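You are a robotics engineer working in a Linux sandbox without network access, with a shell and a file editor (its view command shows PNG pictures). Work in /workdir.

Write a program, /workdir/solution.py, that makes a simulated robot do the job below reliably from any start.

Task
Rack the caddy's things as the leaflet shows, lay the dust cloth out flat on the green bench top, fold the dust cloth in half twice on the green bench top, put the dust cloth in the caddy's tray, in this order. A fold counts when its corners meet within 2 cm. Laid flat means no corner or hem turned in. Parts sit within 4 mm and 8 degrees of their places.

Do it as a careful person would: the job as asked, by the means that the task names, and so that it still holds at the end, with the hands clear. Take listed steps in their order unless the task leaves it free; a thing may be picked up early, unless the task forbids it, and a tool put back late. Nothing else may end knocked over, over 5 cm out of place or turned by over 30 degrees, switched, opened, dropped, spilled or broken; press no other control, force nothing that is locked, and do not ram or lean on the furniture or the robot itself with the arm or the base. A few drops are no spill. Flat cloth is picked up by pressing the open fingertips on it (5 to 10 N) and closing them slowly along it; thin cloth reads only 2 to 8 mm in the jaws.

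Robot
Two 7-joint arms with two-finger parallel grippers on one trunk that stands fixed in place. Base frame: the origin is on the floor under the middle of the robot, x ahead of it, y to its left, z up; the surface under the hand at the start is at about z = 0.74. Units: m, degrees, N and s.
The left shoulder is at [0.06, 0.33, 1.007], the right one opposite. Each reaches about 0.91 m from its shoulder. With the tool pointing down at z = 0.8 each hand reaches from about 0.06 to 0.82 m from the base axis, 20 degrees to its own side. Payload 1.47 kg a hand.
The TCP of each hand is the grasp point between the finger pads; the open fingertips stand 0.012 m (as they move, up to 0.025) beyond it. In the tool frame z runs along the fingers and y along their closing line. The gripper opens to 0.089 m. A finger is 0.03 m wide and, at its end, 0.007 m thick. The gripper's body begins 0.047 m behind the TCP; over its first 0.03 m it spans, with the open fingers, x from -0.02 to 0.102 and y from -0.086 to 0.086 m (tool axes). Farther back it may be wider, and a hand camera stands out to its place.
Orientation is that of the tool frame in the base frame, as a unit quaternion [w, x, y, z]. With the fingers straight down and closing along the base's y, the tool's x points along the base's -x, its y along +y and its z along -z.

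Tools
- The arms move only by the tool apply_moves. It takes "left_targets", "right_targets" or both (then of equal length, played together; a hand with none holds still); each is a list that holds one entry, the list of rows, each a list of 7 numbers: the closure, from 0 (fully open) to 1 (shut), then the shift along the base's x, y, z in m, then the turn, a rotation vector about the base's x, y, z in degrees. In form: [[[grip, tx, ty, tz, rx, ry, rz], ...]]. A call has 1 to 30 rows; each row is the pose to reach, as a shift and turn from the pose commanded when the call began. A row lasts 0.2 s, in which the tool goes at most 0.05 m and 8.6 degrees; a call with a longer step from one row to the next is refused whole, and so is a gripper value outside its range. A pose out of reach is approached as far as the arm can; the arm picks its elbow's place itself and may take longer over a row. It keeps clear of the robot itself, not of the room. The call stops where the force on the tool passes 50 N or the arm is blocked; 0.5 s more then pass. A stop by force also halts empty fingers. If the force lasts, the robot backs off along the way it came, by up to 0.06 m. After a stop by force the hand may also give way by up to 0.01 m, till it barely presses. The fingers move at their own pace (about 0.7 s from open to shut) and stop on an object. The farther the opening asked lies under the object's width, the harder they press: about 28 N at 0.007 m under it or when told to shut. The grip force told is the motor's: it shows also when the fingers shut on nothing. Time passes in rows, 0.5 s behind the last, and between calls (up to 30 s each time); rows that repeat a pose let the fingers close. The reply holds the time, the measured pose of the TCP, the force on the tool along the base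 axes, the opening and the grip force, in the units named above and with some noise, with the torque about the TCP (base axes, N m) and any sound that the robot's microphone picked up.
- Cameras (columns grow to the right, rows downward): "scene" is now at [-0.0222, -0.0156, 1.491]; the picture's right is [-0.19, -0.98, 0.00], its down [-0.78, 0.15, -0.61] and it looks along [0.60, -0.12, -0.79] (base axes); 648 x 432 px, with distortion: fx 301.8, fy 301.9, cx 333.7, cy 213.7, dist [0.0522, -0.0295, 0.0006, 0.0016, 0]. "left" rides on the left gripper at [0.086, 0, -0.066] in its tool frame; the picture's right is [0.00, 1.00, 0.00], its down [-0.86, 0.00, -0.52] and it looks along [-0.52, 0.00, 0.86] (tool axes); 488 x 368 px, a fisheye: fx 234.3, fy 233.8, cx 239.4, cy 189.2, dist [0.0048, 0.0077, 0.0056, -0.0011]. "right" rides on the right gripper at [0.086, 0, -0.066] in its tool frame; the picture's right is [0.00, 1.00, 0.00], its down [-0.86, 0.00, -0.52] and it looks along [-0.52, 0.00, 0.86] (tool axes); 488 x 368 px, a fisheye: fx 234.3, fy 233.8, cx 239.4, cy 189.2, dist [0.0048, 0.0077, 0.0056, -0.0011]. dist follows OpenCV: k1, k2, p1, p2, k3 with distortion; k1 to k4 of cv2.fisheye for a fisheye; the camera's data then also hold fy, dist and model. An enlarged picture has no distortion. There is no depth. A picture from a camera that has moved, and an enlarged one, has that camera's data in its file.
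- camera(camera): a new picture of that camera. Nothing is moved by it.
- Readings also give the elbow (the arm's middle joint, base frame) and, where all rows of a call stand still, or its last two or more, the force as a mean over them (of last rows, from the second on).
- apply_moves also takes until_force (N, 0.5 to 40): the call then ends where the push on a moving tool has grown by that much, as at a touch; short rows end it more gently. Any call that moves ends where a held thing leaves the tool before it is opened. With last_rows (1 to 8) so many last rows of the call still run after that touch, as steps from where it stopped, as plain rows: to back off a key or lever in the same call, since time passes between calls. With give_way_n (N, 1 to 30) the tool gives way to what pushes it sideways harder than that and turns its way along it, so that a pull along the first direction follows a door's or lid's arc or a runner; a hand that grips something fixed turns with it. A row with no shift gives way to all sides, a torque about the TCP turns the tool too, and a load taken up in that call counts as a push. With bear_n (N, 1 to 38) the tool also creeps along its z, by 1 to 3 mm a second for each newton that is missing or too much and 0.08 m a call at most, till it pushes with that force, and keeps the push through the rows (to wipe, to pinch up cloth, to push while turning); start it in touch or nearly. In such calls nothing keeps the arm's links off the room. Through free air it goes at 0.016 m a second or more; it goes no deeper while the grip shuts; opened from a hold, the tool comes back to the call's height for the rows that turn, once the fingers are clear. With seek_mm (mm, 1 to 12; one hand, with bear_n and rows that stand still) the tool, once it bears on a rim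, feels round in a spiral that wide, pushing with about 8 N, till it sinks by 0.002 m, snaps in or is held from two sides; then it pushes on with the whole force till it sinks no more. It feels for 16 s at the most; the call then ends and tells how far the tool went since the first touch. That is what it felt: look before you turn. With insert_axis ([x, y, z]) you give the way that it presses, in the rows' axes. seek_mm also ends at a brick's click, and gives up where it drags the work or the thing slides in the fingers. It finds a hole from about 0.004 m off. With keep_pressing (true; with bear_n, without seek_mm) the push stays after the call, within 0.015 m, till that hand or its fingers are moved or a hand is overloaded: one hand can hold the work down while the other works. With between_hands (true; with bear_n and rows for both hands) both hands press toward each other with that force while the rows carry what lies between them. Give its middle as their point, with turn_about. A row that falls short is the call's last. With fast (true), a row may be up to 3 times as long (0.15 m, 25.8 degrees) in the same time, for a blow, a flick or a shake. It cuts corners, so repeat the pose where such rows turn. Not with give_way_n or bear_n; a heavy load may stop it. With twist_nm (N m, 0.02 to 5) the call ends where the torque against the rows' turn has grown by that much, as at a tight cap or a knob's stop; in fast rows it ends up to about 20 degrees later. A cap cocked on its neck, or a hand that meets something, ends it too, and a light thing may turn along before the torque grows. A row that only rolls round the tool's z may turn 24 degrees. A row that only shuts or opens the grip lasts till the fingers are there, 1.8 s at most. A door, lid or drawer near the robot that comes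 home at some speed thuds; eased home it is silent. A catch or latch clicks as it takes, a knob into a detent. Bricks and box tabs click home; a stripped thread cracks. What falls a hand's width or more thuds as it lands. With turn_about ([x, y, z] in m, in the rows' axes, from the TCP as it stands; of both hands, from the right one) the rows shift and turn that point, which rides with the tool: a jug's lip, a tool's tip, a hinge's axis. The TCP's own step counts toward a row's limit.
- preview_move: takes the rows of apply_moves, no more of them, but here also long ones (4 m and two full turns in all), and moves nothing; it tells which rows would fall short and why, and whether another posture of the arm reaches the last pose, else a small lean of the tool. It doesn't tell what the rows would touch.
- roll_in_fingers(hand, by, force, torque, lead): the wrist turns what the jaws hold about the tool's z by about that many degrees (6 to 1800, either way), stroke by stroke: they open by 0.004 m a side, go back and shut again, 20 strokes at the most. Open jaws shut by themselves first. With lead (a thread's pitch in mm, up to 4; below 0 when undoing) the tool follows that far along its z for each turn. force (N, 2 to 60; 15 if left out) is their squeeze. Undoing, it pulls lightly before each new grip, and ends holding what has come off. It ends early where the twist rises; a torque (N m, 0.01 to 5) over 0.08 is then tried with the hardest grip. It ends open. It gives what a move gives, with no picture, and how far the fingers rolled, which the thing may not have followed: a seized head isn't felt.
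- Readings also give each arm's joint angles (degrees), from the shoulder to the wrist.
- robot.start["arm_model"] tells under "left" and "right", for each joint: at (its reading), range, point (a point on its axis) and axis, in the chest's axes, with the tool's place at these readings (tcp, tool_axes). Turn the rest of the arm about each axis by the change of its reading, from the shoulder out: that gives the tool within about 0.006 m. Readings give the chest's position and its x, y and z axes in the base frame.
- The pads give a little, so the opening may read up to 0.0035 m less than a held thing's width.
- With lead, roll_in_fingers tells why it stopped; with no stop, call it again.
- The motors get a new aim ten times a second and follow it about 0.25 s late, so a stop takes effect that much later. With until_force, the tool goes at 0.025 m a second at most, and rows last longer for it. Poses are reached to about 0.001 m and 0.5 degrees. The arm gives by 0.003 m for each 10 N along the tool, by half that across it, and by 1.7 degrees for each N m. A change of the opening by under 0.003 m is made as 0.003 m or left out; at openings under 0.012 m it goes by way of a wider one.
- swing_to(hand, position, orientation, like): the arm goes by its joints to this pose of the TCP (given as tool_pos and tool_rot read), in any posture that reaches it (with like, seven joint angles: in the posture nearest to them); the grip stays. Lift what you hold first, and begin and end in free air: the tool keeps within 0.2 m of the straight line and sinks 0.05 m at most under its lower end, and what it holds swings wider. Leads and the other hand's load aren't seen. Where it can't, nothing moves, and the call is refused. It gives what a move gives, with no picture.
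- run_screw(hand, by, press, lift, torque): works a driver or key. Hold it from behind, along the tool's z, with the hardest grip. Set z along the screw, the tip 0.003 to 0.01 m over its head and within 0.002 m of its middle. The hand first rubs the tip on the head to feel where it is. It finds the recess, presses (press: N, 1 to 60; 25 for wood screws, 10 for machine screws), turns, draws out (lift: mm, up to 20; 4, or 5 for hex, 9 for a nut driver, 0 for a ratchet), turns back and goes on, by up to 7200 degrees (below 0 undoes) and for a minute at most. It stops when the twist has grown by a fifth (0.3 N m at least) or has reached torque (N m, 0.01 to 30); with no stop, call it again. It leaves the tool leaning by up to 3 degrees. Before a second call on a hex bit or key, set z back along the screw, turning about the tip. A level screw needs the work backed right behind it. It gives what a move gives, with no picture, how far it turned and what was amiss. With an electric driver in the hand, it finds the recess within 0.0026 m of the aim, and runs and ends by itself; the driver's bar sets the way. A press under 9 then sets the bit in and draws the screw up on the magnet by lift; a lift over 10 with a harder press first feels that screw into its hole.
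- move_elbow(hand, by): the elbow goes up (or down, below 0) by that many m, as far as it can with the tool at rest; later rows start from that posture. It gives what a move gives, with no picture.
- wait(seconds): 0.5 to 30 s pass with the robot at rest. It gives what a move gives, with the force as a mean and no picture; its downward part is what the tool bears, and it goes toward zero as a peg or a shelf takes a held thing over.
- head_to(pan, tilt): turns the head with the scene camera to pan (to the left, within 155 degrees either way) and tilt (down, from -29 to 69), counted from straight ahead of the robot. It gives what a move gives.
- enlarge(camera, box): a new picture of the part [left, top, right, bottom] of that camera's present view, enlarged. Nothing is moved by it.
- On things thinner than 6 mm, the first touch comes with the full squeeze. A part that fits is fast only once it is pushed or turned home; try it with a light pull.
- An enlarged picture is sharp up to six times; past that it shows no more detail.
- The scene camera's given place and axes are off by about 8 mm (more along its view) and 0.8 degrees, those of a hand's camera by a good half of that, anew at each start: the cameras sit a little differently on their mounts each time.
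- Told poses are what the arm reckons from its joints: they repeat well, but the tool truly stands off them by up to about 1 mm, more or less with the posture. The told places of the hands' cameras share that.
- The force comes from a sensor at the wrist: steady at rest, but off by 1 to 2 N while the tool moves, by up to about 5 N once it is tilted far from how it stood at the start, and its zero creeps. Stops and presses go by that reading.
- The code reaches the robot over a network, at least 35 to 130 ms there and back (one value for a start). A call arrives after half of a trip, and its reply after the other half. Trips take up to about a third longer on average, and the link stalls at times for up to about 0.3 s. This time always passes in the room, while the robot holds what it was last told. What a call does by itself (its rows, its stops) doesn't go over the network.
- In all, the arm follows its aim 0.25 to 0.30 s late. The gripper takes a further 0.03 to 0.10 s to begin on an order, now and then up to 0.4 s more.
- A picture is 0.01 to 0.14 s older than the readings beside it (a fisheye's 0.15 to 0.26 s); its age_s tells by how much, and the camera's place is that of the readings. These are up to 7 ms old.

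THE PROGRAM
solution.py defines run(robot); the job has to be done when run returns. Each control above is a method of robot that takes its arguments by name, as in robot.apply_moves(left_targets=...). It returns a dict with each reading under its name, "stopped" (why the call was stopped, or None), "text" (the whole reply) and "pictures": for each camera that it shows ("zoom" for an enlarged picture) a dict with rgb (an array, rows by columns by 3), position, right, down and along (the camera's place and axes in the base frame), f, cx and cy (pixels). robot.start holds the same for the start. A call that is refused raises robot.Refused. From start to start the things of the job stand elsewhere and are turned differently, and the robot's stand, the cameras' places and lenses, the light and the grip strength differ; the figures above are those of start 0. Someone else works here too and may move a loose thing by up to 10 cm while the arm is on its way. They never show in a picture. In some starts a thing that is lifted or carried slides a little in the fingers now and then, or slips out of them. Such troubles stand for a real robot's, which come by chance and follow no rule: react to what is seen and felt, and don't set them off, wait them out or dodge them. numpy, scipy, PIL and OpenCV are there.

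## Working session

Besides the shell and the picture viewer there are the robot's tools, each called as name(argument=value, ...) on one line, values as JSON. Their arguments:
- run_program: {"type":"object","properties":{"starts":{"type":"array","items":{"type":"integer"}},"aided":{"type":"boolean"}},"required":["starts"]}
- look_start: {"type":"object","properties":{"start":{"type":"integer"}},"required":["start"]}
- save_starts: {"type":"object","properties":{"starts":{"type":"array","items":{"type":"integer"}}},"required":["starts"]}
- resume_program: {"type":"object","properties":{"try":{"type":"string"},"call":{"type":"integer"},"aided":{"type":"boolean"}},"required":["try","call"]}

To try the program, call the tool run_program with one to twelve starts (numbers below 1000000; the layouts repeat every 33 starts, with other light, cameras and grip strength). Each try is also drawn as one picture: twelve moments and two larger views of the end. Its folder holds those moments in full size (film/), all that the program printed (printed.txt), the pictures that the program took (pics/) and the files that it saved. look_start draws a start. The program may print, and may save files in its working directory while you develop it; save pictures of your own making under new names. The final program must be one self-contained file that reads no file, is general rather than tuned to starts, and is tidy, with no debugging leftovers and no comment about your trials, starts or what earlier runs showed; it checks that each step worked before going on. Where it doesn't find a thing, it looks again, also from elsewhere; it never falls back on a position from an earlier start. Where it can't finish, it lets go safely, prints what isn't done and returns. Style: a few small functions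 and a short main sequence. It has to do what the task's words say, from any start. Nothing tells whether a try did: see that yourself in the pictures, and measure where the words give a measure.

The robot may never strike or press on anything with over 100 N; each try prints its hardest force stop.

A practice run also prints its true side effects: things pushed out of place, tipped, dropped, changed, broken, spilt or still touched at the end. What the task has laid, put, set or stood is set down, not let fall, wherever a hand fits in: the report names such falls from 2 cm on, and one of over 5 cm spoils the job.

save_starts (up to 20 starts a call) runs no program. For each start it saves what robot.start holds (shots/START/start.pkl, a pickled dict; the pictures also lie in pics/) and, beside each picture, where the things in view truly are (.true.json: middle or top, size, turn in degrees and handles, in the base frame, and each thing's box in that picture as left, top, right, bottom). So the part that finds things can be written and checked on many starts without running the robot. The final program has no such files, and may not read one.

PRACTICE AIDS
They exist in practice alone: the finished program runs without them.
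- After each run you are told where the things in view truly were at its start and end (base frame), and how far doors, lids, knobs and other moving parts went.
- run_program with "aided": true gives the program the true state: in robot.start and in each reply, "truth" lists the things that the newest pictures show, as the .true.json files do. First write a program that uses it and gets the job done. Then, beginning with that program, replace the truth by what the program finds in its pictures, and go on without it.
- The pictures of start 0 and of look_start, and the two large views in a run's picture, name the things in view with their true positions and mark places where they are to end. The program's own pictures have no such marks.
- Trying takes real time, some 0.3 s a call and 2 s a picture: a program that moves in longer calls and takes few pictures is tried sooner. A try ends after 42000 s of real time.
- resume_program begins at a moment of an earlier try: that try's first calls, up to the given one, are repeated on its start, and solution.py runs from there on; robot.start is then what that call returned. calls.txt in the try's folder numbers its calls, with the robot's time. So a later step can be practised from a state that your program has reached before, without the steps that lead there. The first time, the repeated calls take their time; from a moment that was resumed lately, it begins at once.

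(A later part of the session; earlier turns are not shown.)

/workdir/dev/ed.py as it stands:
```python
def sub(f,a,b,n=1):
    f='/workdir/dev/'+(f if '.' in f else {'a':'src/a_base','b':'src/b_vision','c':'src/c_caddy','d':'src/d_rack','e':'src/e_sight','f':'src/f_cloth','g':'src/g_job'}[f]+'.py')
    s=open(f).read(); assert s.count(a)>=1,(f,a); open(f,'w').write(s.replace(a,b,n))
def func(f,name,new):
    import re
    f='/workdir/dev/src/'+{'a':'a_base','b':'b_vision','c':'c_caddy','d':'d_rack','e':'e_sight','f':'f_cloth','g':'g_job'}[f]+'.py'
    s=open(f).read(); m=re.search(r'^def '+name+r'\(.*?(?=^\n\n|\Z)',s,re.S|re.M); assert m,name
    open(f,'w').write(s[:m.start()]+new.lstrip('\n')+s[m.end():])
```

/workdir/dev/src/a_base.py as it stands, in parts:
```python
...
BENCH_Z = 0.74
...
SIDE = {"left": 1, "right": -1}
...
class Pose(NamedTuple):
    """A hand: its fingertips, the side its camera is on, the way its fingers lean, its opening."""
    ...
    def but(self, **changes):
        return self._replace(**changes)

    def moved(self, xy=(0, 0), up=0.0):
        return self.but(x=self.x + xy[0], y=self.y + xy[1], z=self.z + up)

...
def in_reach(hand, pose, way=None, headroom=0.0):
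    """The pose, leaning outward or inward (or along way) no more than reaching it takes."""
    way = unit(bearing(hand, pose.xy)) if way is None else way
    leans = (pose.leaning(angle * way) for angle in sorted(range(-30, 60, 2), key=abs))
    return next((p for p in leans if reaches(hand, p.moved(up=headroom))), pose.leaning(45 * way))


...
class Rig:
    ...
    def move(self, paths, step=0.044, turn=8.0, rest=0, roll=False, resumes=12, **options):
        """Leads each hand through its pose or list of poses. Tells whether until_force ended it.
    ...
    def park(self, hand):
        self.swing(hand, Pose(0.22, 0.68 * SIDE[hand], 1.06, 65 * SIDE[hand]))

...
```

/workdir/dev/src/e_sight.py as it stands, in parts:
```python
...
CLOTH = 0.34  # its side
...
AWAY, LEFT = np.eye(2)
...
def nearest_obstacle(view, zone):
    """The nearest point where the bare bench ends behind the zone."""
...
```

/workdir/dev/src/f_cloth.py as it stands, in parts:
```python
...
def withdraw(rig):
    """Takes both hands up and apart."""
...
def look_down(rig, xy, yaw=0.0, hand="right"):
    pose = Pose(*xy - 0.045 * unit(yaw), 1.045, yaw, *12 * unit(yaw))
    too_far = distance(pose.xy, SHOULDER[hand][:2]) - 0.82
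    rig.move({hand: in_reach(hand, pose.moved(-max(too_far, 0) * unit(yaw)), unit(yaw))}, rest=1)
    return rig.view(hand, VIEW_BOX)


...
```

```bash
cd /workdir/dev; cat > l.py <<'EOF'
from ed import *
func('f','push_back_leaflet','''
def push_back_leaflet(rig, zone):
    """Nudges the leaflet's stand back where it leaves the cloth no room."""
    for _ in range(3):
        x, y = nearest_obstacle(look_down(rig, np.array([zone.edge + CLOTH / 2, zone.y])), zone)
        if x > zone.edge + CLOTH + 0.017:
            return
        hand = "left" if y > 0 else "right"
        end = in_reach(hand, Pose(zone.edge + CLOTH + 0.01, y, BENCH_Z + 0.008, -90 * SIDE[hand], 30, 0, 0), AWAY)
        above = end.but(x=x - 0.075).moved(up=0.1)
        withdraw(rig)
        rig.move({hand: [above, end.but(x=x - 0.035)]})
        rig.move({hand: end}, until_force=15)
        rig.move({hand: above})
        rig.park("left")
''')
EOF
./py l.py
cat > fs.py <<'EOF'
import numpy as np, sys, itertools
D={}
exec(open('/workdir/dev/ends.txt').read())
def unit(a): return np.array([np.cos(np.radians(a)),np.sin(np.radians(a))])
for run in sys.argv[1:]:
    R=[]
    for s,(c,t,yaw) in D[run].items():
        c=np.array(c); d=c[:,:2].mean(0)-t; h=np.degrees(np.arctan2(d[1],d[0]))-135
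        y=yaw+90*round((h-yaw)/90); M=np.array([unit(y),unit(y+90)])
        l=np.c_[(c[:,:2]-t)@M.T,c[:,2]-0.746]*1000
        sp=max((np.linalg.norm(c[i]-c[j])*1000,i,j) for i,j in itertools.combinations(range(4),2))
        r=l-np.r_[l[1,:2],0]; R.append(r)
        print(s,'sp %4.1f %d%d'%sp,'c1 at %4.0f %3.0f |'%tuple(l[1,:2]),' | '.join('c%d %3.0f %3.0f %2.0f'%(i,*r[i]) for i in (0,2,3)))
    R=np.array(R); print('mean',np.round(R.mean(0)[[0,2,3]],1).tolist(),'sd',np.round(R.std(0)[[0,2,3]],1).tolist())
EOF
cat > ends.txt <<'EOF'
D['58']={
671:([[0.495, -0.043, 0.747], [0.495, -0.045, 0.75], [0.488, -0.051, 0.755], [0.504, -0.047, 0.749]],[0.517,-0.164],-128),
672:([[0.546, -0.556, 0.748], [0.546, -0.56, 0.75], [0.541, -0.564, 0.753], [0.558, -0.555, 0.75]],[0.586,-0.665],-26),
673:([[0.711, -0.26, 0.747], [0.706, -0.264, 0.749], [0.728, -0.264, 0.747], [0.731, -0.276, 0.751]],[0.669,-0.366],-162),
674:([[0.481, -0.456, 0.749], [0.482, -0.461, 0.75], [0.483, -0.444, 0.747], [0.484, -0.442, 0.751]],[0.556,-0.53],4),
675:([[0.752, -0.377, 0.747], [0.746, -0.379, 0.749], [0.754, -0.376, 0.749], [0.757, -0.383, 0.752]],[0.673,-0.466],92),
676:([[0.682, -0.368, 0.749], [0.681, -0.372, 0.75], [0.671, -0.369, 0.752], [0.688, -0.378, 0.749]],[0.614,-0.462],-171),
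677:([[0.559, -0.344, 0.747], [0.563, -0.349, 0.749], [0.562, -0.351, 0.753], [0.574, -0.338, 0.751]],[0.638,-0.426],-5),
678:([[0.537, 0.002, 0.747], [0.538, -0.001, 0.749], [0.532, -0.003, 0.75], [0.543, 0.008, 0.751]],[0.615,-0.072],-177),
680:([[0.781, -0.307, 0.747], [0.775, -0.308, 0.749], [0.772, -0.304, 0.749], [0.784, -0.309, 0.75]],[0.704,-0.389],89),
681:([[0.669, -0.427, 0.747], [0.665, -0.433, 0.749], [0.666, -0.431, 0.75], [0.679, -0.432, 0.751]],[0.647,-0.542],-57),
682:([[0.54, -0.433, 0.747], [0.536, -0.438, 0.749], [0.534, -0.438, 0.751], [0.545, -0.432, 0.749]],[0.557,-0.543],-36)}
EOF
./py fs.py 58; cat zz.py
```

```text
671 sp 17.5 23 c1 at  -91  80 | c0  -1   2  1 | c2  -2  -9  9 | c3   8   4  3
672 sp 19.5 23 c1 at  -82  77 | c0  -2   4  2 | c2  -3  -6  7 | c3   9  10  4
673 sp 27.8 13 c1 at  -86  67 | c0  -2   6  1 | c2   7  21  1 | c3  19  20  5
674 sp 19.1 13 c1 at  -69  74 | c0  -1   5  3 | c2   2  17  1 | c3   3  19  5
675 sp 12.1 13 c1 at  -84  76 | c0  -2   6  1 | c2  -3   8  3 | c3   4  11  6
676 sp 19.5 23 c1 at  -78  80 | c0  -4   2  3 | c2  -5  -9  6 | c3   7   6  3
677 sp 17.8 23 c1 at  -81  70 | c0  -4   5  1 | c2  -1  -2  7 | c3  10  12  5
678 sp 15.6 23 c1 at  -73  75 | c0  -1   3  1 | c2  -6  -2  4 | c3   5   9  5
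680 sp 13.0 23 c1 at  -82  70 | c0  -1   6  1 | c2  -4  -3  3 | c3   1   9  4
681 sp 14.2 13 c1 at  -82  74 | c0  -3   7  1 | c2  -1   2  4 | c3   7  12  5
682 sp 12.7 23 c1 at  -79  73 | c0   0   6  1 | c2  -2  -1  5 | c3   4  10  3
mean [[-1.9, 4.6, 1.5], [-1.5, 1.4, 4.5], [7.1, 11.0, 4.4]] sd [[1.3, 1.8, 0.8], [3.3, 9.5, 2.4], [4.6, 4.6, 1.0]]
"""zz.py RUN starts idx,idx: crops round the cloth in the zoom pictures counted from the end"""
import sys,cv2,numpy as np,glob
R=[]
for s in sys.argv[2].split(','):
    Z=sorted(glob.glob(f'/workdir/runs/{sys.argv[1]}_start{s}/pics/*_zoom.png')); T=[]
    for i in sys.argv[3].split(','):
        im=cv2.imread(Z[-int(i)]); f=im.astype(float)+1
        m=((f[...,2]/f[...,1]>1.5)&(f[...,2]/f[...,0]>3.3)&(f[...,2]>110)).astype(np.uint8)
        m=cv2.morphologyEx(m,cv2.MORPH_OPEN,np.ones((9,9))); n,l,st,c=cv2.connectedComponentsWithStats(m); k=1+st[1:,4].argmax() if n>1 else 0
        x,y,w,h=st[k,:4]; r=int(max(w,h)*0.6); p=cv2.getRectSubPix(im,(2*r,2*r),(float(x+w/2),float(y+h/2)))
        p=cv2.resize(p,(400,400),interpolation=cv2.INTER_CUBIC); cv2.putText(p,f'{s} {Z[-int(i)][-12:-9]}',(4,20),0,.7,(255,255,255),2); T.append(p)
    R.append(np.vstack(T))
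cv2.imwrite('/tmp/a.png',np.hstack(R))
```

```bash
cd /workdir/dev; ./py zz.py 058 673,674,672,680 4,2,1
```

```text
(no output)
```

View /tmp/a.png

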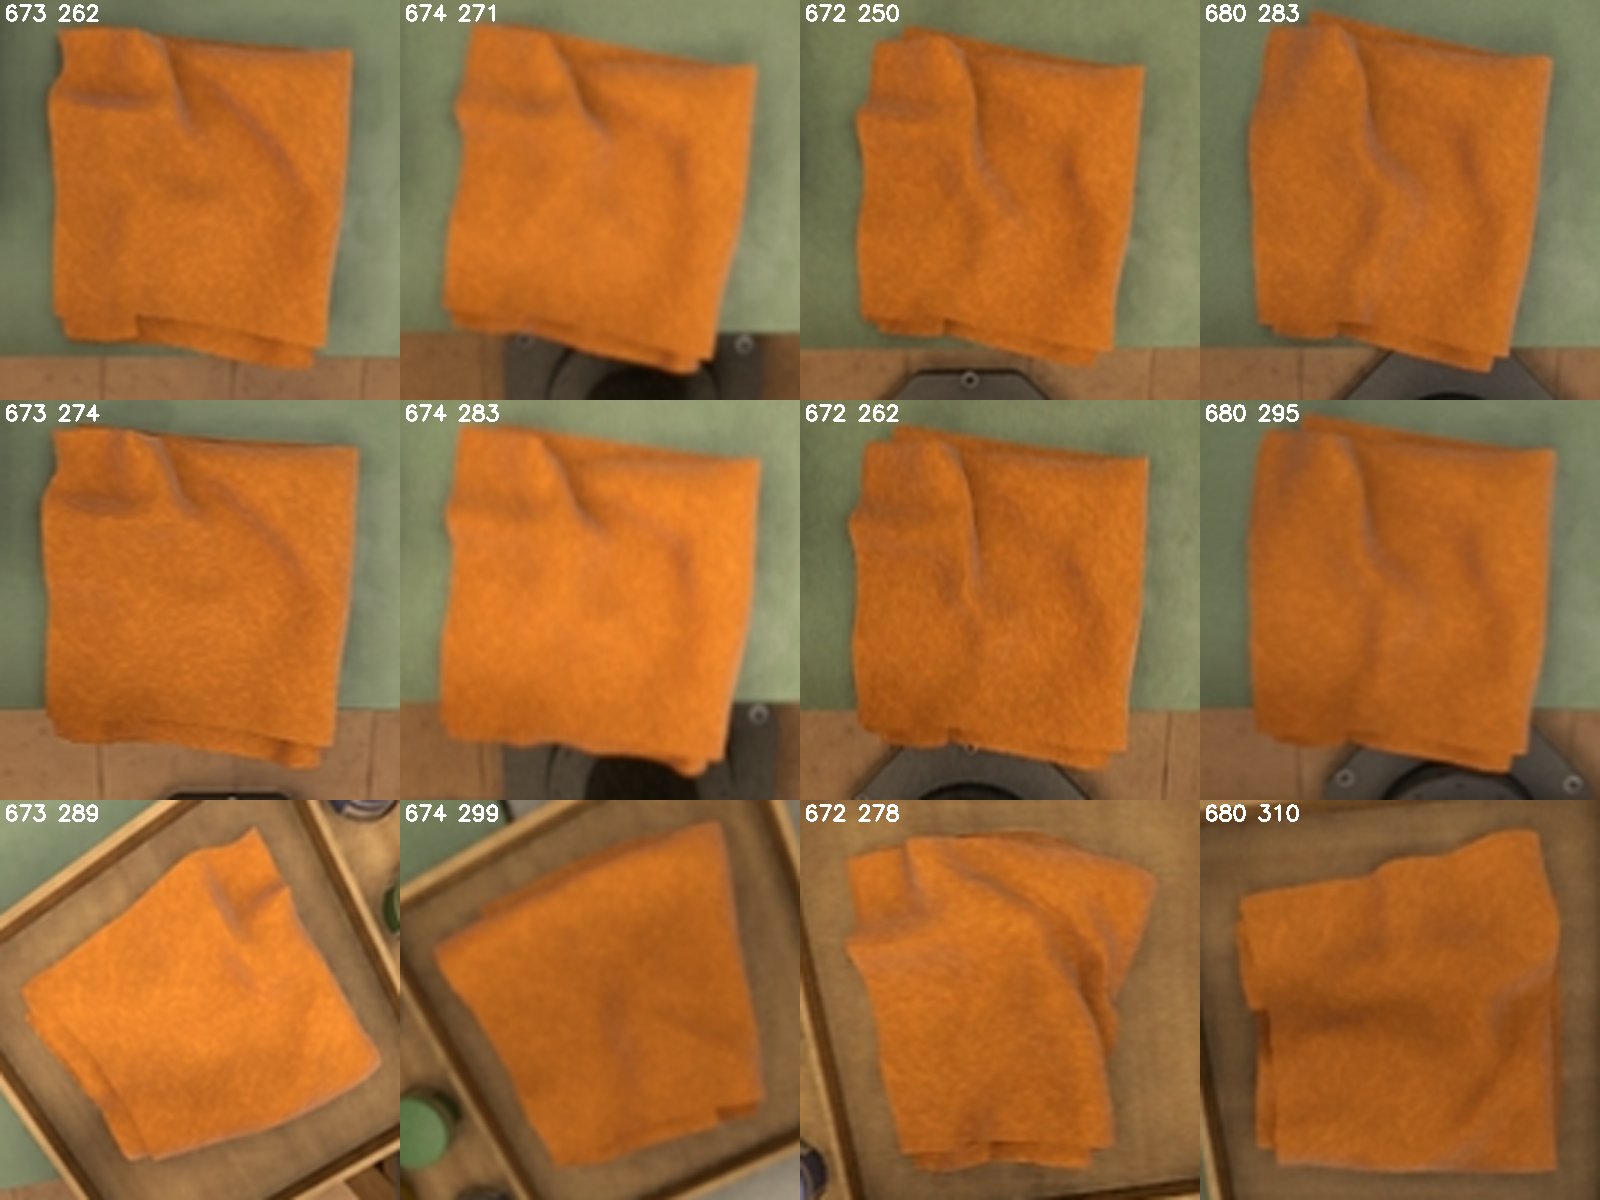

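```bash
cd /workdir/dev; cat m_057.py; cat sa.py; ./py sa.py 057 -v; ls ../runs | grep 057 | head -2; grep -v "^call\|^move" ../runs/$(ls ../runs | grep 057 | head -1)/log.txt | cut -c1-220 | tail -25
```

```text
STARTS=[1089+k for k in (0,2,4,7,10,12,14,16,19,22,27,32)]
K=STARTS.index(START) if START in STARTS else int(os.environ.get('K',0))
SKEW=[6,11,16][K%3]; VARIANT='s%02d'%SKEW
def look(rig,tag):
    rig.call('enlarge',camera='scene',box=[100,100,548,400]); _corners(rig,'K '+tag)
def zoom(rig,xy,r,z=0.745):
    if not hasattr(rig,'head'): rig.head=rig.view('scene')
    X=np.r_[xy,z]; u,v=rig.head.pixels(X); k=302*r/distance(X,rig.head.position)
    rig.call('enlarge',camera='scene',box=[int(max(0,u-1.5*k)),int(max(0,v-k)),int(min(648,u+1.5*k)),int(min(432,v+k))])
_cc=check_cloth_held
def check_cloth_held(rig,hands):
    who=sys._getframe(1).f_code.co_name
    if who=='fold_again': rig.view('left'); _corners(rig,'K s1')
    _cc(rig,hands)
def do_job(rig):
    rig.park("left")
    rig.call("head_to", pan=0, tilt=50)
    survey = survey_caddy(rig, calibrate(rig, find_caddy(rig)))
    edge = bench_edge(rig.view("scene"), 0)
    zone, survey = clear_zone(rig, survey, edge)
    packet=fold_twice(rig, zone, spread_cloth(rig, zone))
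    withdraw(rig); rig.park('right'); zoom(rig,packet.centre,0.1)
    yield
"""sa.py RUNS [-v]: y (and x) of c0,c2,c3 from c1 at each stage, and the changes between stages"""
import sys,glob,re,json,numpy as np
np.set_printoptions(suppress=True,precision=1,linewidth=200)
g=lambda l:np.array(json.loads(re.search(r'true (\[\[.*?\]\])',l)[1]),float)
sp=lambda C:max(np.linalg.norm(a-b) for a in C for b in C)
R=[]
for run in sys.argv[1].split(','):
  for d in sorted(glob.glob(f'/workdir/runs/{run}_start*')):
    L=open(d+'/log.txt').read().split('\n')
    if not any(l.startswith('INTRAY') for l in L): print('no tray',d); continue
    r=dict(s=run+'/'+d.split('start')[1],v=L[0][8:])
    last=lambda tag:g([l for l in L[:L.index(tag)] if ' true [[' in l][-1])
    r['F']=last('FOLD2'); r['P']=last('PUSHED')
    I=g([l for l in L if l.startswith('INTRAY')][0]); n=0
    rot=lambda C:np.c_[-C[:,1],C[:,0],C[:,2]]
    while not I[1,0]<0<I[1,1] and n<4: I=rot(I); n+=1
    r['I']=I
    for l in L:
      m=re.match(r'\s*K (\w+)|(HOME)',l)
      if m and 'true' in l:
        C=g(l); k=m[1] or 'H'
        if k in('laid','H'):
          for _ in range(n): C=rot(C)
        r[k]=C
    R.append(r)
ST=['F','P','grip2','lifted','laid','I']
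rel=lambda C:(C[[0,2,3]]-C[1])
if '-v' in sys.argv:
  for r in sorted(R,key=lambda r:r['v']): print(r['s'],r['v'],' | '.join(k+' '+' '.join('%d,%d'%tuple(p[:2]) for p in rel(r[k])) for k in ('F','P','I')),'=%.0f %.0f'%(sp(r['F']),sp(r['H'])))
for v in sorted({r['v'] for r in R}) if '-a' not in sys.argv else [None]:
  Q=[r for r in R if v in(None,r['v']) and ('-a' not in sys.argv or sp(r['F'])<26)]
  print('variant',v,len(Q),'spread F %.1f H %.1f'%tuple(np.mean([[sp(r['F']),sp(r['H'])] for r in Q],0)))
  prev=None
  for k in ST:
    q=[r for r in Q if k in r]
    if not q: continue
    A=np.array([rel(r[k]) for r in q]); s=f'  {k:6} y {A[...,1].mean(0)} sd {A[...,1].std(0)} x {A[...,0].mean(0)} sd {A[...,0].std(0)}'
    if prev:
      D=np.array([rel(r[k])-rel(r[prev]) for r in q if prev in r]); s+=f' dy {D[...,1].mean(0)} sd {D[...,1].std(0)}'
    print(s); prev=k
no tray /workdir/runs/057_start1089
no tray /workdir/runs/057_start1091
no tray /workdir/runs/057_start1093
no tray /workdir/runs/057_start1096
no tray /workdir/runs/057_start1099
no tray /workdir/runs/057_start1101
no tray /workdir/runs/057_start1103
no tray /workdir/runs/057_start1105
no tray /workdir/runs/057_start1108
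050_start1057
057_start1089
   true [[262, 174, 1], [-14, 165, -69], [-20, -164, -69], [260, -167, 1]] top 0.746 open 0.83 spread 440
seen t 338.8 c [176.  -8.] size [335. 332.] yaw 0.0 area 0.968 dent 11
   true [[350, 171, 1], [7, 165, 1], [8, -171, 1], [349, -167, 1]] top 0.746 open 1.0 spread 484
FLAT
pinched t=355.9 l:[0.5768, 0.1446, 0.7662] [-90.0, -0.0, 0.0] F[0.3, -0.2, -0.3] T[0.02, 0.06, -0.01] w0.0024 g25.1 r:[0.5775, -0.1473, 0.7665] [90.0, -0.0, -0.0] F[0.2, 0.1, 0.3] T[0.0, 0.01, 0.0] w0.0024 g24.7 
strip [ 0.0744 -0.0019 -8.2493] size [169. 339.] corners [ 22. 186.] [ -26. -180.]
  peek true [[17, 193, 1], [13, 184, 3], [-30, -149, -3], [-28, -145, -5]] top 0.767 open 0.51 spread 345
hem t=385.5 l:[0.4025, -0.1297, 0.7459] [90.0, 51.0, 0.0] F[2.6, 2.1, 8.3] T[-0.05, -0.09, -0.16] w0.0029 g25.1 
  K s1 true [[18, 193, 1], [14, 184, 2], [23, 173, 43], [28, 175, 40]] top 0.783 open 0.26 spread 21
seen t 412.6 c [81. 96.] size [170. 165.] yaw -11.3 area 0.238 dent 175
   true [[17, 193, 1], [13, 184, 2], [6, 181, 3], [14, 183, 7]] top 0.764 open 0.27 spread 16
FOLD2
survey t 416.1 racked 8 loose 0 [  0.6006  -0.3788 149.9265]
  cerr [ 0.6 -0.8] -0.1 items bl(-72,149) gr(0,148) pu(-35,204) re(71,146) ro(92,203) ro(-88,204) sa(31,204) ye(-36,204)
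seen t 419.9 c [82. 96.] size [170. 165.] yaw -11.9 area 0.239 dent 175
   true [[17, 193, 1], [13, 184, 2], [6, 181, 3], [14, 183, 7]] top 0.764 open 0.27 spread 16
seen t 432.7 c [ 60. 100.] size [170. 165.] yaw -2.6 area 0.24 dent 175
   true [[-16, 188, 1], [-19, 179, 2], [-26, 176, 2], [-18, 178, 7]] top 0.763 open 0.27 spread 16
PUSHED
SHORT right grip_hem [ 0.399  0.155  0.742 90.    50.354  0.     0.   ] 0.009 1 [26.9, 51.6, 51.3, 111.4, -105.4, 77.3, 45.8]
hem t=443.6 r:[0.4041, 0.1564, 0.7487] [90.0, 51.0, -0.0] F[3.8, 1.4, 5.3] T[-0.09, -0.4, -0.17] w0.0056 g25.2 
  K grip2 true [[-11, 188, 14], [-13, 178, 20], [-17, 182, 26], [-13, 181, 24]] top 0.766 open 0.26 spread 10
K laid t 462.1 true [[54, -84, 31], [54, -73, 35], [53, -77, 43], [52, -76, 38]] top 0.789 open 0.25 spread 14
INTRAY t 471.1 true [[81, -82, 1], [81, -73, 2], [89, -76, 4], [81, -76, 6]] top 0.773 open 0.27 spread 11
HOME t 477.0 true [[81, -82, 1], [81, -73, 2], [89, -76, 4], [81, -76, 6]] top 0.773 open 0.27 spread 11
```

```bash
cd /workdir/dev; cat > sf.py <<'EOF'
"""sf.py RUN: strip state (c0-c1, c3-c2 in strip frame), F state rel c1"""
import sys,glob,re,json,numpy as np
np.set_printoptions(suppress=True,precision=1,linewidth=200)
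g=lambda l:np.array(json.loads(re.search(r'true (\[\[.*?\]\])',l)[1]),float)
def unit(a): return np.array([np.cos(np.radians(a)),np.sin(np.radians(a))])
R=[]
for run in sys.argv[1].split(','):
  for d in sorted(glob.glob(f'/workdir/runs/{run}_start*')):
    L=open(d+'/log.txt').read().split('\n')
    P=[l for l in L if 'peek' in l and 'true' in l]
    if not P or 'FOLD2' not in L: print('skip',d); continue
    S=g(P[-1]); F=g([l for l in L[:L.index('FOLD2')] if ' true [[' in l][-1]); s1=g([l for l in L if 'K s1' in l][-1])
    v=S[0,:2]-S[3,:2]; y=np.degrees(np.arctan2(v[1],v[0]))-90; M=np.array([unit(y),unit(y+90)])
    r=lambda a,b:(a-b)[:2]@M.T
    R.append((L[0][8:],d[-4:],np.r_[r(S[1],S[0]),r(S[2],S[3]),r(s1[2],s1[3]),r(F[2],F[3]),r(F[3],F[0]),F[2,2],F[3,2]]))
print('            strip c1-c0 | strip c2-c3 | s1 c2-c3 | F c2-c3 | F c3-c0 | z2 z3')
for v,s,a in sorted(R,key=lambda r:r[:2]): print(v,s,' | '.join('%4.0f %4.0f'%tuple(p) for p in a.reshape(-1,2)))
EOF
./py sf.py 057,056,050
```

```text
skip /workdir/runs/056_start1089
skip /workdir/runs/056_start1093
skip /workdir/runs/056_start1096
skip /workdir/runs/056_start1099
skip /workdir/runs/056_start1116
            strip c1-c0 | strip c2-c3 | s1 c2-c3 | F c2-c3 | F c3-c0 | z2 z3
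f 1038   -2   -9 |    1   -4 |   -3   -1 |   -7   -4 |   -4  -12 |    3    5
f 1048   -1  -10 |   -5   -1 |   -7   -3 |  -11   -4 |   10    2 |   10    8
f 1057   -3   -9 |   -1   -4 |   -5   -3 |   -8   -3 |   -2  -10 |    3    7
f 1059    0   -8 |    2   -1 |   -2   -4 |   -4  -10 |   -4   -4 |    6    8
f 1062    0  -10 |    1   -2 |   -3   -3 |   -4   -1 |   -5    6 |    1    5
f 1064   -1  -11 |    1   -3 |   -4   -3 |   -6   -7 |    3   -8 |   11   11
f 1067   -2   -6 |  -11    2 |  -11   -9 |  -19   -5 |   17    8 |    3    9
f 1069    1   -7 |    1   -1 |   -4   -4 |   -6   -7 |    5  -10 |    6    7
f 1073   -2  -10 |   -1   -1 |   -5   -5 |   -7   -7 |    4    1 |    9   10
f 1076    1   -8 |   -2   -2 |   -6   -4 |   -8   -5 |    3   -6 |   11   10
f 1082   -4  -11 |   -1   -7 |   -4    0 |   -6    1 |   -1   -6 |    4    6
f 1086   -3  -11 |   -1   -7 |   -5    0 |   -7    2 |    4   -5 |    4    6
s06 1089   -0   -6 |    1    4 |   -6   -9 |   -9   -7 |    1    1 |    4    7
s06 1096   -1   -7 |   -2   -1 |   -5   -7 |   -9   -9 |   -1   -3 |    7    5
s06 1103   -0   -7 |   -0    1 |   -5   -9 |   -7  -13 |   -1    6 |    8    9
s11 1091   -2   -4 |   -1   -0 |   -4   -8 |   -6   -3 |   -7   -3 |    3    6
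s11 1099   -1   -6 |   -1   -0 |   -7   -8 |  -11   -4 |    5    2 |    4    6
s11 1105   -2   -5 |    0    4 |   -7  -10 |   -8   -7 |   -5   -3 |    1    8
s16 1093   -1   -1 |    0    6 |   -4  -12 |   -9  -10 |   -4   -5 |    1    5
s16 1101   -2    1 |   -3    9 |   -7  -14 |  -11  -13 |   -3   -3 |    9    7
s16 1108    0   -3 |   -3    1 |   -5   -8 |   -7   -4 |   -0    1 |    4    7
```

```bash
cd /workdir/dev; ./py sa.py 050,051,052,053 -v 2>&1 | grep -v "no tray" | cut -c1-190
```

```text
Traceback (most recent call last):
  File "/workdir/dev/sa.py", line 9, in <module>
    L=open(d+'/log.txt').read().split('\n')
      ~~~~^^^^^^^^^^^^^^
FileNotFoundError: [Errno 2] No such file or directory: '/workdir/runs/053_start1121/log.txt'
```

```bash
cd /workdir/dev; ls ../runs | cut -c1-3 | uniq -c | tail -16 | tr '\n' ' '; echo; ./py sa.py 048,049,050,051,052 -v 2>&1 | grep -v "no tray" | cut -c1-190
```

```text
      1 043      12 044      12 045       1 046      12 047      12 048      12 049      12 050      12 051      12 052       1 053      12 054       1 055       5 056       9 057      12 058 
048/562 a F 2,10 -4,-8 2,-2 | P 1,10 -4,-7 2,0 | I 0,9 1,-5 7,2 =21 15
048/571 a F 3,8 -8,-4 -3,1 | P 3,8 -7,-4 -4,2 | I 1,7 -3,0 -2,6 =17 9
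048/582 a F 1,8 -9,-6 -2,-3 | P 1,8 -8,-7 -2,-4 | I -2,7 -4,-5 2,-1 =17 15
048/564 b F 1,7 5,-15 8,-9 | P 1,7 6,-9 9,-2 | I 0,7 3,-10 12,0 =23 17
048/573 b F 1,9 9,-9 15,-17 | P 2,9 10,-6 13,-6 | I -1,8 18,-7 21,-10 =31 30
048/585 b F 0,9 3,-6 4,-2 | P 0,9 5,-3 2,-4 | I -3,5 10,6 6,-1 =17 14
048/566 c F 3,9 -9,-3 -6,1 | P 3,10 -2,16 0,19 | I 0,14 -4,17 -3,22 =18 23
048/576 c F 2,7 9,-2 14,7 | P 2,8 11,7 16,20 | I -2,9 13,14 17,24 =17 32
048/588 c F 4,10 -7,1 0,-3 | P 3,11 -7,3 -1,-1 | I 3,8 -2,7 3,-2 =15 12
048/569 d F 4,8 -4,-34 -8,-28 | P 3,7 -2,-33 -7,-22 | I 3,7 8,-25 4,-12 =43 36
048/579 d F 2,8 -2,-4 8,3 | P 1,8 -2,1 -2,2 | I -9,1 8,2 2,8 =19 17
048/591 d F 1,9 -11,-3 -4,-1 | P 0,9 -11,-3 -6,0 | I 0,8 -4,5 1,6 =17 9
050/1038 f F 3,10 -9,-4 -2,-1 | P 2,9 -10,-4 -3,2 | I 1,8 -6,-4 1,4 =19 14
050/1048 f F 1,11 0,9 11,12 | P 1,11 -1,10 10,15 | I -2,6 6,12 16,19 =17 24
050/1057 f F 4,9 -7,-3 1,-1 | P 3,9 -7,-3 1,-1 | I 0,9 -8,3 0,3 =16 10
050/1059 f F 2,8 -7,-4 -2,5 | P 1,9 -7,-1 -2,7 | I -2,15 -4,2 1,11 =16 14
050/1062 f F 2,10 -6,15 -2,16 | P 2,9 -5,16 -3,18 | I -1,12 -8,19 -4,19 =16 22
050/1064 f F 3,10 -2,-4 5,2 | P 1,10 -3,-3 3,3 | I -1,9 -1,2 5,7 =18 10
050/1067 f F 2,5 1,8 20,12 | P 1,5 1,9 18,13 | I -3,6 5,15 21,17 =24 27
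050/1069 f F 0,7 -3,-9 4,-3 | P 0,8 -3,-6 5,1 | I -6,8 3,-1 12,6 =17 20
050/1073 f F 3,10 -1,5 7,11 | P 2,10 -2,6 7,13 | I -2,9 2,10 8,16 =15 19
050/1076 f F 0,9 -7,-1 2,3 | P -1,8 -7,0 1,5 | I -4,11 0,8 7,11 =16 14
050/1082 f F 5,10 -3,6 3,4 | P 4,10 -3,10 1,6 | I 2,12 -2,15 -1,8 =11 14
050/1086 f F 4,11 0,9 7,6 | P 3,11 0,12 6,8 | I -1,12 1,15 8,11 =12 15
051/1089 j F 2,9 5,0 16,5 | P 4,9 6,0 15,5 | I -2,8 10,5 18,9 =17 21
051/1093 j F 2,10 -3,-2 7,2 | P 1,10 -3,-1 6,3 | I 0,9 0,2 7,5 =15 9
051/1096 k F 3,13 4,12 11,10 | P 4,13 6,17 10,13 | I 0,13 5,21 11,14 =15 23
051/1101 k F 3,10 -3,3 4,3 | P 3,10 -3,3 1,-2 | I 10,9 -1,7 3,2 =10 14
052/1089 l F 2,10 -8,-1 0,-3 | P 2,10 -7,1 0,-2 | I 1,8 -8,3 0,0 =15 11
052/1099 l F 3,10 -7,-1 1,-1 | P 3,10 -6,0 1,-1 | I 1,8 -4,5 0,3 =15 8
052/1108 l F 2,8 -6,1 6,6 | P 2,9 -6,3 6,8 | I -3,10 -3,6 8,10 =13 13
052/1091 m F 1,8 -10,-3 0,0 | P 1,8 -9,-1 -1,0 | I -3,7 -6,0 3,-1 =16 13
052/1101 m F 5,10 -6,-3 6,0 | P 4,10 -6,-1 6,2 | I 0,13 -2,0 9,5 =19 13
052/1111 m F 4,10 2,0 7,2 | P 2,10 3,6 6,4 | I 0,11 3,9 7,5 =11 11
052/1093 n F 2,7 -7,-7 6,2 | P 2,7 -6,-4 6,4 | I -4,6 -3,-1 8,6 =17 12
052/1103 n F 1,10 -7,1 5,1 | P 2,10 -8,2 2,1 | I 4,7 -3,6 0,-1 =17 11
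052/1116 n F -1,6 -8,-5 4,4 | P -1,7 -6,-4 5,7 | I -2,7 -1,-3 9,9 =15 16
052/1096 o F 3,10 -8,-13 0,-4 | P 2,10 -8,-11 -1,-3 | I 1,11 -6,-11 1,2 =26 24
052/1105 o F 2,9 -7,-10 4,-4 | P 2,9 -6,-9 4,-2 | I -2,11 -3,-5 7,1 =22 18
variant a 3 spread F 18.2 H 12.7
  F      y [ 8.7 -6.  -1.3] sd [0.9 1.6 1.7] x [ 2. -7. -1.] sd [0.8 2.2 2.2]
  P      y [ 8.7 -6.  -0.7] sd [0.9 1.4 2.5] x [ 1.7 -6.3 -1.3] sd [0.9 1.7 2.5] dy [0.  0.  0.7] sd [0.  0.8 1.2]
  grip2  y [ 7.3 -5.   0. ] sd [2.1 2.8 3.3] x [ 0.  -5.  -1.7] sd [1.4 2.2 2.1] dy [-1.3  1.   0.7] sd [1.2 1.4 0.9]
  laid   y [ 7.3 -5.   0.3] sd [2.6 2.9 3.3] x [-7.3 -0.7  1. ] sd [3.8 0.5 0.8] dy [0.  0.  0.3] sd [0.8 0.8 0.5]
  I      y [ 7.7 -3.3  2.3] sd [0.9 2.4 2.9] x [-0.3 -2.   2.3] sd [1.2 2.2 3.7] dy [0.3 1.7 2. ] sd [1.7 0.9 0.8]
variant b 3 spread F 23.7 H 20.4
  F      y [  8.3 -10.   -9.3] sd [0.9 3.7 6.1] x [0.7 5.7 9. ] sd [0.5 2.5 4.5]
  P      y [ 8.3 -6.  -4. ] sd [0.9 2.4 1.6] x [1. 7. 8.] sd [0.8 2.2 4.5] dy [0.  4.  5.3] sd [0.  1.4 5.4]
  grip2  y [ 7.7  0.3 -0.3] sd [1.2 3.3 5.2] x [-1.   5.3  4.3] sd [0.8 1.7 4.2] dy [-0.7  6.3  3.7] sd [0.5 1.7 3.8]
  laid   y [ 8.7 -0.7 -2. ] sd [0.5 3.3 4.3] x [-4.7  2.7  3. ] sd [2.4 0.9 0.8] dy [ 1.  -1.  -1.7] sd [1.6 0.  0.9]
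  I      y [ 6.7 -3.7 -3.7] sd [1.2 6.9 4.5] x [-1.3 10.3 13. ] sd [1.2 6.1 6.2] dy [-2.  -3.  -1.7] sd [0.8 3.7 3.3]
variant c 3 spread F 16.3 H 22.5
  F      y [ 8.7 -1.3  1.7] sd [1.2 1.7 4.1] x [ 3.  -2.3  2.7] sd [0.8 8.1 8.4]
  P      y [ 9.7  8.7 12.7] sd [1.2 5.4 9.7] x [2.7 0.7 5. ] sd [0.5 7.6 7.8] dy [ 1. 10. 11.] sd [0.  7.  6.7]
  grip2  y [ 9.  12.  14.7] sd [ 1.4  4.1 10.5] x [2.  1.3 3.3] sd [2.2 5.6 6.1] dy [-0.7  3.3  2. ] sd [0.5 1.7 1.4]
  laid   y [ 9.7 11.7 13.7] sd [ 3.3  4.6 10.4] x [-3.   1.3  3. ] sd [4.3 1.2 1.6] dy [ 0.7 -0.3 -1. ] sd [3.4 1.2 0.8]
  I      y [10.3 12.7 14.7] sd [ 2.6  4.2 11.8] x [0.3 2.3 5.7] sd [2.1 7.6 8.4] dy [0.7 1.  1. ] sd [0.9 2.2 1.4]
variant d 3 spread F 26.5 H 20.9
  F      y [  8.3 -13.7  -8.7] sd [ 0.5 14.4 13.8] x [ 2.3 -5.7 -1.3] sd [1.2 3.9 6.8]
  P      y [  8.  -11.7  -6.7] sd [ 0.8 15.2 10.9] x [ 1.3 -5.  -5. ] sd [1.2 4.2 2.2] dy [-0.3  2.   2. ] sd [0.5 2.2 2.9]
  grip2  y [ 7.7 -8.3 -0.3] sd [ 0.5 17.5 12.2] x [-0.7 -4.3 -5. ] sd [0.9 3.1 4.3] dy [-0.3  3.3  6.3] sd [0.9 2.5 2.6]
  laid   y [ 8.7 -8.3  1.3] sd [ 1.2 18.2 12.5] x [-2.  -0.7  1. ] sd [2.2 1.7 3.3] dy [1.  0.  1.7] sd [0.8 0.8 0.9]
  I      y [ 5.3 -6.   0.7] sd [ 3.1 13.5  9. ] x [-2.   4.   2.3] sd [5.1 5.7 1.2] dy [-3.3  2.3 -0.7] sd [2.1 5.  3.7]
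variant f 12 spread F 16.4 H 17.1
  F      y [9.2 2.2 5.5] sd [1.7 7.  5.8] x [ 2.4 -3.7  4.5] sd [1.5 3.2 6.1]
  P      y [9.1 3.8 7.5] sd [1.6 7.1 5.8] x [ 1.6 -3.9  3.7] sd [1.3 3.2 5.8] dy [-0.1  1.6  2. ] sd [0.6 1.3 1. ]
  grip2  y [9.1 7.6 9.5] sd [1.8 7.3 5.4] x [ 1.2 -1.6  2.3] sd [1.8 2.8 4.7] dy [0.  3.8 2. ] sd [0.7 1.5 1.2]
  laid   y [9.6 7.4 9.4] sd [2.2 7.5 5.7] x [-2.1  0.3  2.8] sd [3.7 0.7 1.9] dy [ 0.5 -0.2 -0.1] sd [1.8 1.1 0.9]
  I      y [ 9.8  8.  11. ] sd [2.6 7.1 5.4] x [-1.6 -1.   6.2] sd [2.1 4.5 7.1] dy [0.2 0.6 1.6] sd [2.1 2.1 1.1]
variant j 2 spread F 16.1 H 14.9
  F      y [ 9.5 -1.   3.5] sd [0.5 1.  1.5] x [ 2.   1.  11.5] sd [0.  4.  4.5]
  P      y [ 9.5 -0.5  4. ] sd [0.5 0.5 1. ] x [ 2.5  1.5 10.5] sd [1.5 4.5 4.5] dy [0.  0.5 0.5] sd [0.  0.5 0.5]
  grip2  y [10.5  4.5  7.5] sd [0.5 0.5 1.5] x [1.5 1.5 7. ] sd [0.5 2.5 3. ] dy [1.  5.  3.5] sd [0.  0.  0.5]
  laid   y [10.  4.  7.] sd [0. 1. 1.] x [-3.   1.   3.5] sd [1.  1.  1.5] dy [-0.5 -0.5 -0.5] sd [0.5 0.5 0.5]
  I      y [8.5 3.5 7. ] sd [0.5 1.5 2. ] x [-1.   5.  12.5] sd [1.  5.  5.5] dy [-1.5 -0.5  0. ] sd [0.5 0.5 1. ]
variant k 2 spread F 12.7 H 18.2
  F      y [11.5  7.5  6.5] sd [1.5 4.5 3.5] x [3.  0.5 7.5] sd [0.  3.5 3.5]
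  P      y [11.5 10.   5.5] sd [1.5 7.  7.5] x [3.5 1.5 5.5] sd [0.5 4.5 4.5] dy [ 0.   2.5 -1. ] sd [0.  2.5 4. ]
  grip2  y [12.  13.5  7.5] sd [1.  7.5 6.5] x [2.  1.  2.5] sd [0.  3.  4.5] dy [0.5 3.5 2. ] sd [0.5 0.5 1. ]
  laid   y [12.  13.   6.5] sd [2.  8.  7.5] x [-0.5  1.   2.5] sd [1.5 1.  1.5] dy [ 0.  -0.5 -1. ] sd [1.  0.5 1. ]
  I      y [11. 14.  8.] sd [2. 7. 6.] x [5. 2. 7.] sd [5. 3. 4.] dy [-1.   1.   1.5] sd [0.  1.  1.5]
variant l 3 spread F 14.4 H 11.0
  F      y [ 9.3 -0.3  0.7] sd [0.9 0.9 3.9] x [ 2.3 -7.   2.3] sd [0.5 0.8 2.6]
  P      y [9.7 1.3 1.7] sd [0.5 1.2 4.5] x [ 2.3 -6.3  2.3] sd [0.5 0.5 2.6] dy [0.3 1.7 1. ] sd [0.5 0.5 0.8]
  grip2  y [8.7 4.  2.3] sd [1.2 0.8 4.8] x [ 1.  -4.3 -0.3] sd [2.8 0.5 1.7] dy [-1.   2.7  0.7] sd [0.8 0.5 0.5]
  laid   y [5.7 3.7 1.7] sd [2.5 0.5 3.9] x [-6.7 -0.3  1.7] sd [5.  0.5 1.2] dy [-3.  -0.3 -0.7] sd [1.4 0.5 0.9]
  I      y [8.7 4.7 4.3] sd [0.9 1.2 4.2] x [-0.3 -5.   2.7] sd [1.9 2.2 3.8] dy [3.  1.  2.7] sd [3.3 1.4 0.5]
variant m 3 spread F 15.3 H 12.5
  F      y [ 9.3 -2.   0.7] sd [0.9 1.4 0.9] x [ 3.3 -4.7  4.3] sd [1.7 5.  3.1]
  P      y [9.3 1.3 2. ] sd [0.9 3.3 1.6] x [ 2.3 -4.   3.7] sd [1.2 5.1 3.3] dy [0.  3.3 1.3] sd [0.  1.9 0.9]
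  grip2  y [10.   4.7  3.7] sd [1.4 4.6 3.4] x [ 3.3 -3.3  1. ] sd [1.7 4.1 3.6] dy [0.7 3.3 1.7] sd [0.5 1.7 1.9]
  laid   y [11.3  3.7  2.7] sd [0.5 5.2 3.4] x [0. 0. 2.] sd [0.  1.4 0.8] dy [ 1.3 -1.  -1. ] sd [1.2 0.8 0. ]
  I      y [10.3  3.   3. ] sd [2.5 4.2 2.8] x [-1.  -1.7  6.3] sd [1.4 3.7 2.5] dy [-1.  -0.7  0.3] sd [2.4 1.2 0.9]
variant n 3 spread F 16.5 H 13.2
  F      y [ 7.7 -3.7  2.3] sd [1.7 3.4 1.2] x [ 0.7 -7.3  5. ] sd [1.2 0.5 0.8]
  P      y [ 8. -2.  4.] sd [1.4 2.8 2.4] x [ 1.  -6.7  4.3] sd [1.4 0.9 1.7] dy [0.3 1.7 1.7] sd [0.5 0.9 1.2]
  grip2  y [8.  1.7 4.3] sd [1.6 4.6 3.1] x [ 2.3 -5.   2.7] sd [1.9 0.8 2.1] dy [0.  3.7 0.3] sd [0.8 2.1 1.2]
  laid   y [7.3 1.  4.3] sd [1.2 4.5 3.1] x [-1.7 -0.7  3.3] sd [2.5 0.9 1.7] dy [-0.7 -0.7  0. ] sd [1.7 0.5 0. ]
  I      y [6.7 0.7 4.7] sd [0.5 3.9 4.2] x [-0.7 -2.3  5.7] sd [3.4 0.9 4. ] dy [-0.7 -0.3  0.3] sd [1.7 0.9 1.2]
variant o 2 spread F 24.3 H 20.9
  F      y [  9.5 -11.5  -4. ] sd [0.5 1.5 0. ] x [ 2.5 -7.5  2. ] sd [0.5 0.5 2. ]
  P      y [  9.5 -10.   -2.5] sd [0.5 1.  0.5] x [ 2.  -7.   1.5] sd [0.  1.  2.5] dy [0.  1.5 1.5] sd [0.  0.5 0.5]
  grip2  y [10.5 -7.  -0.5] sd [0.5 2.  1.5] x [ 3. -5.  0.] sd [1. 0. 2.] dy [1. 3. 2.] sd [0. 1. 1.]
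  laid   y [11.5 -7.  -1. ] sd [1.5 2.  1. ] x [-0.5 -1.   1.5] sd [0.5 0.  0.5] dy [ 1.   0.  -0.5] sd [2.  0.  0.5]
  I      y [11.  -8.   1.5] sd [0.  3.  0.5] x [-0.5 -4.5  4. ] sd [1.5 1.5 3. ] dy [-0.5 -1.   2.5] sd [1.5 1.  1.5]
```

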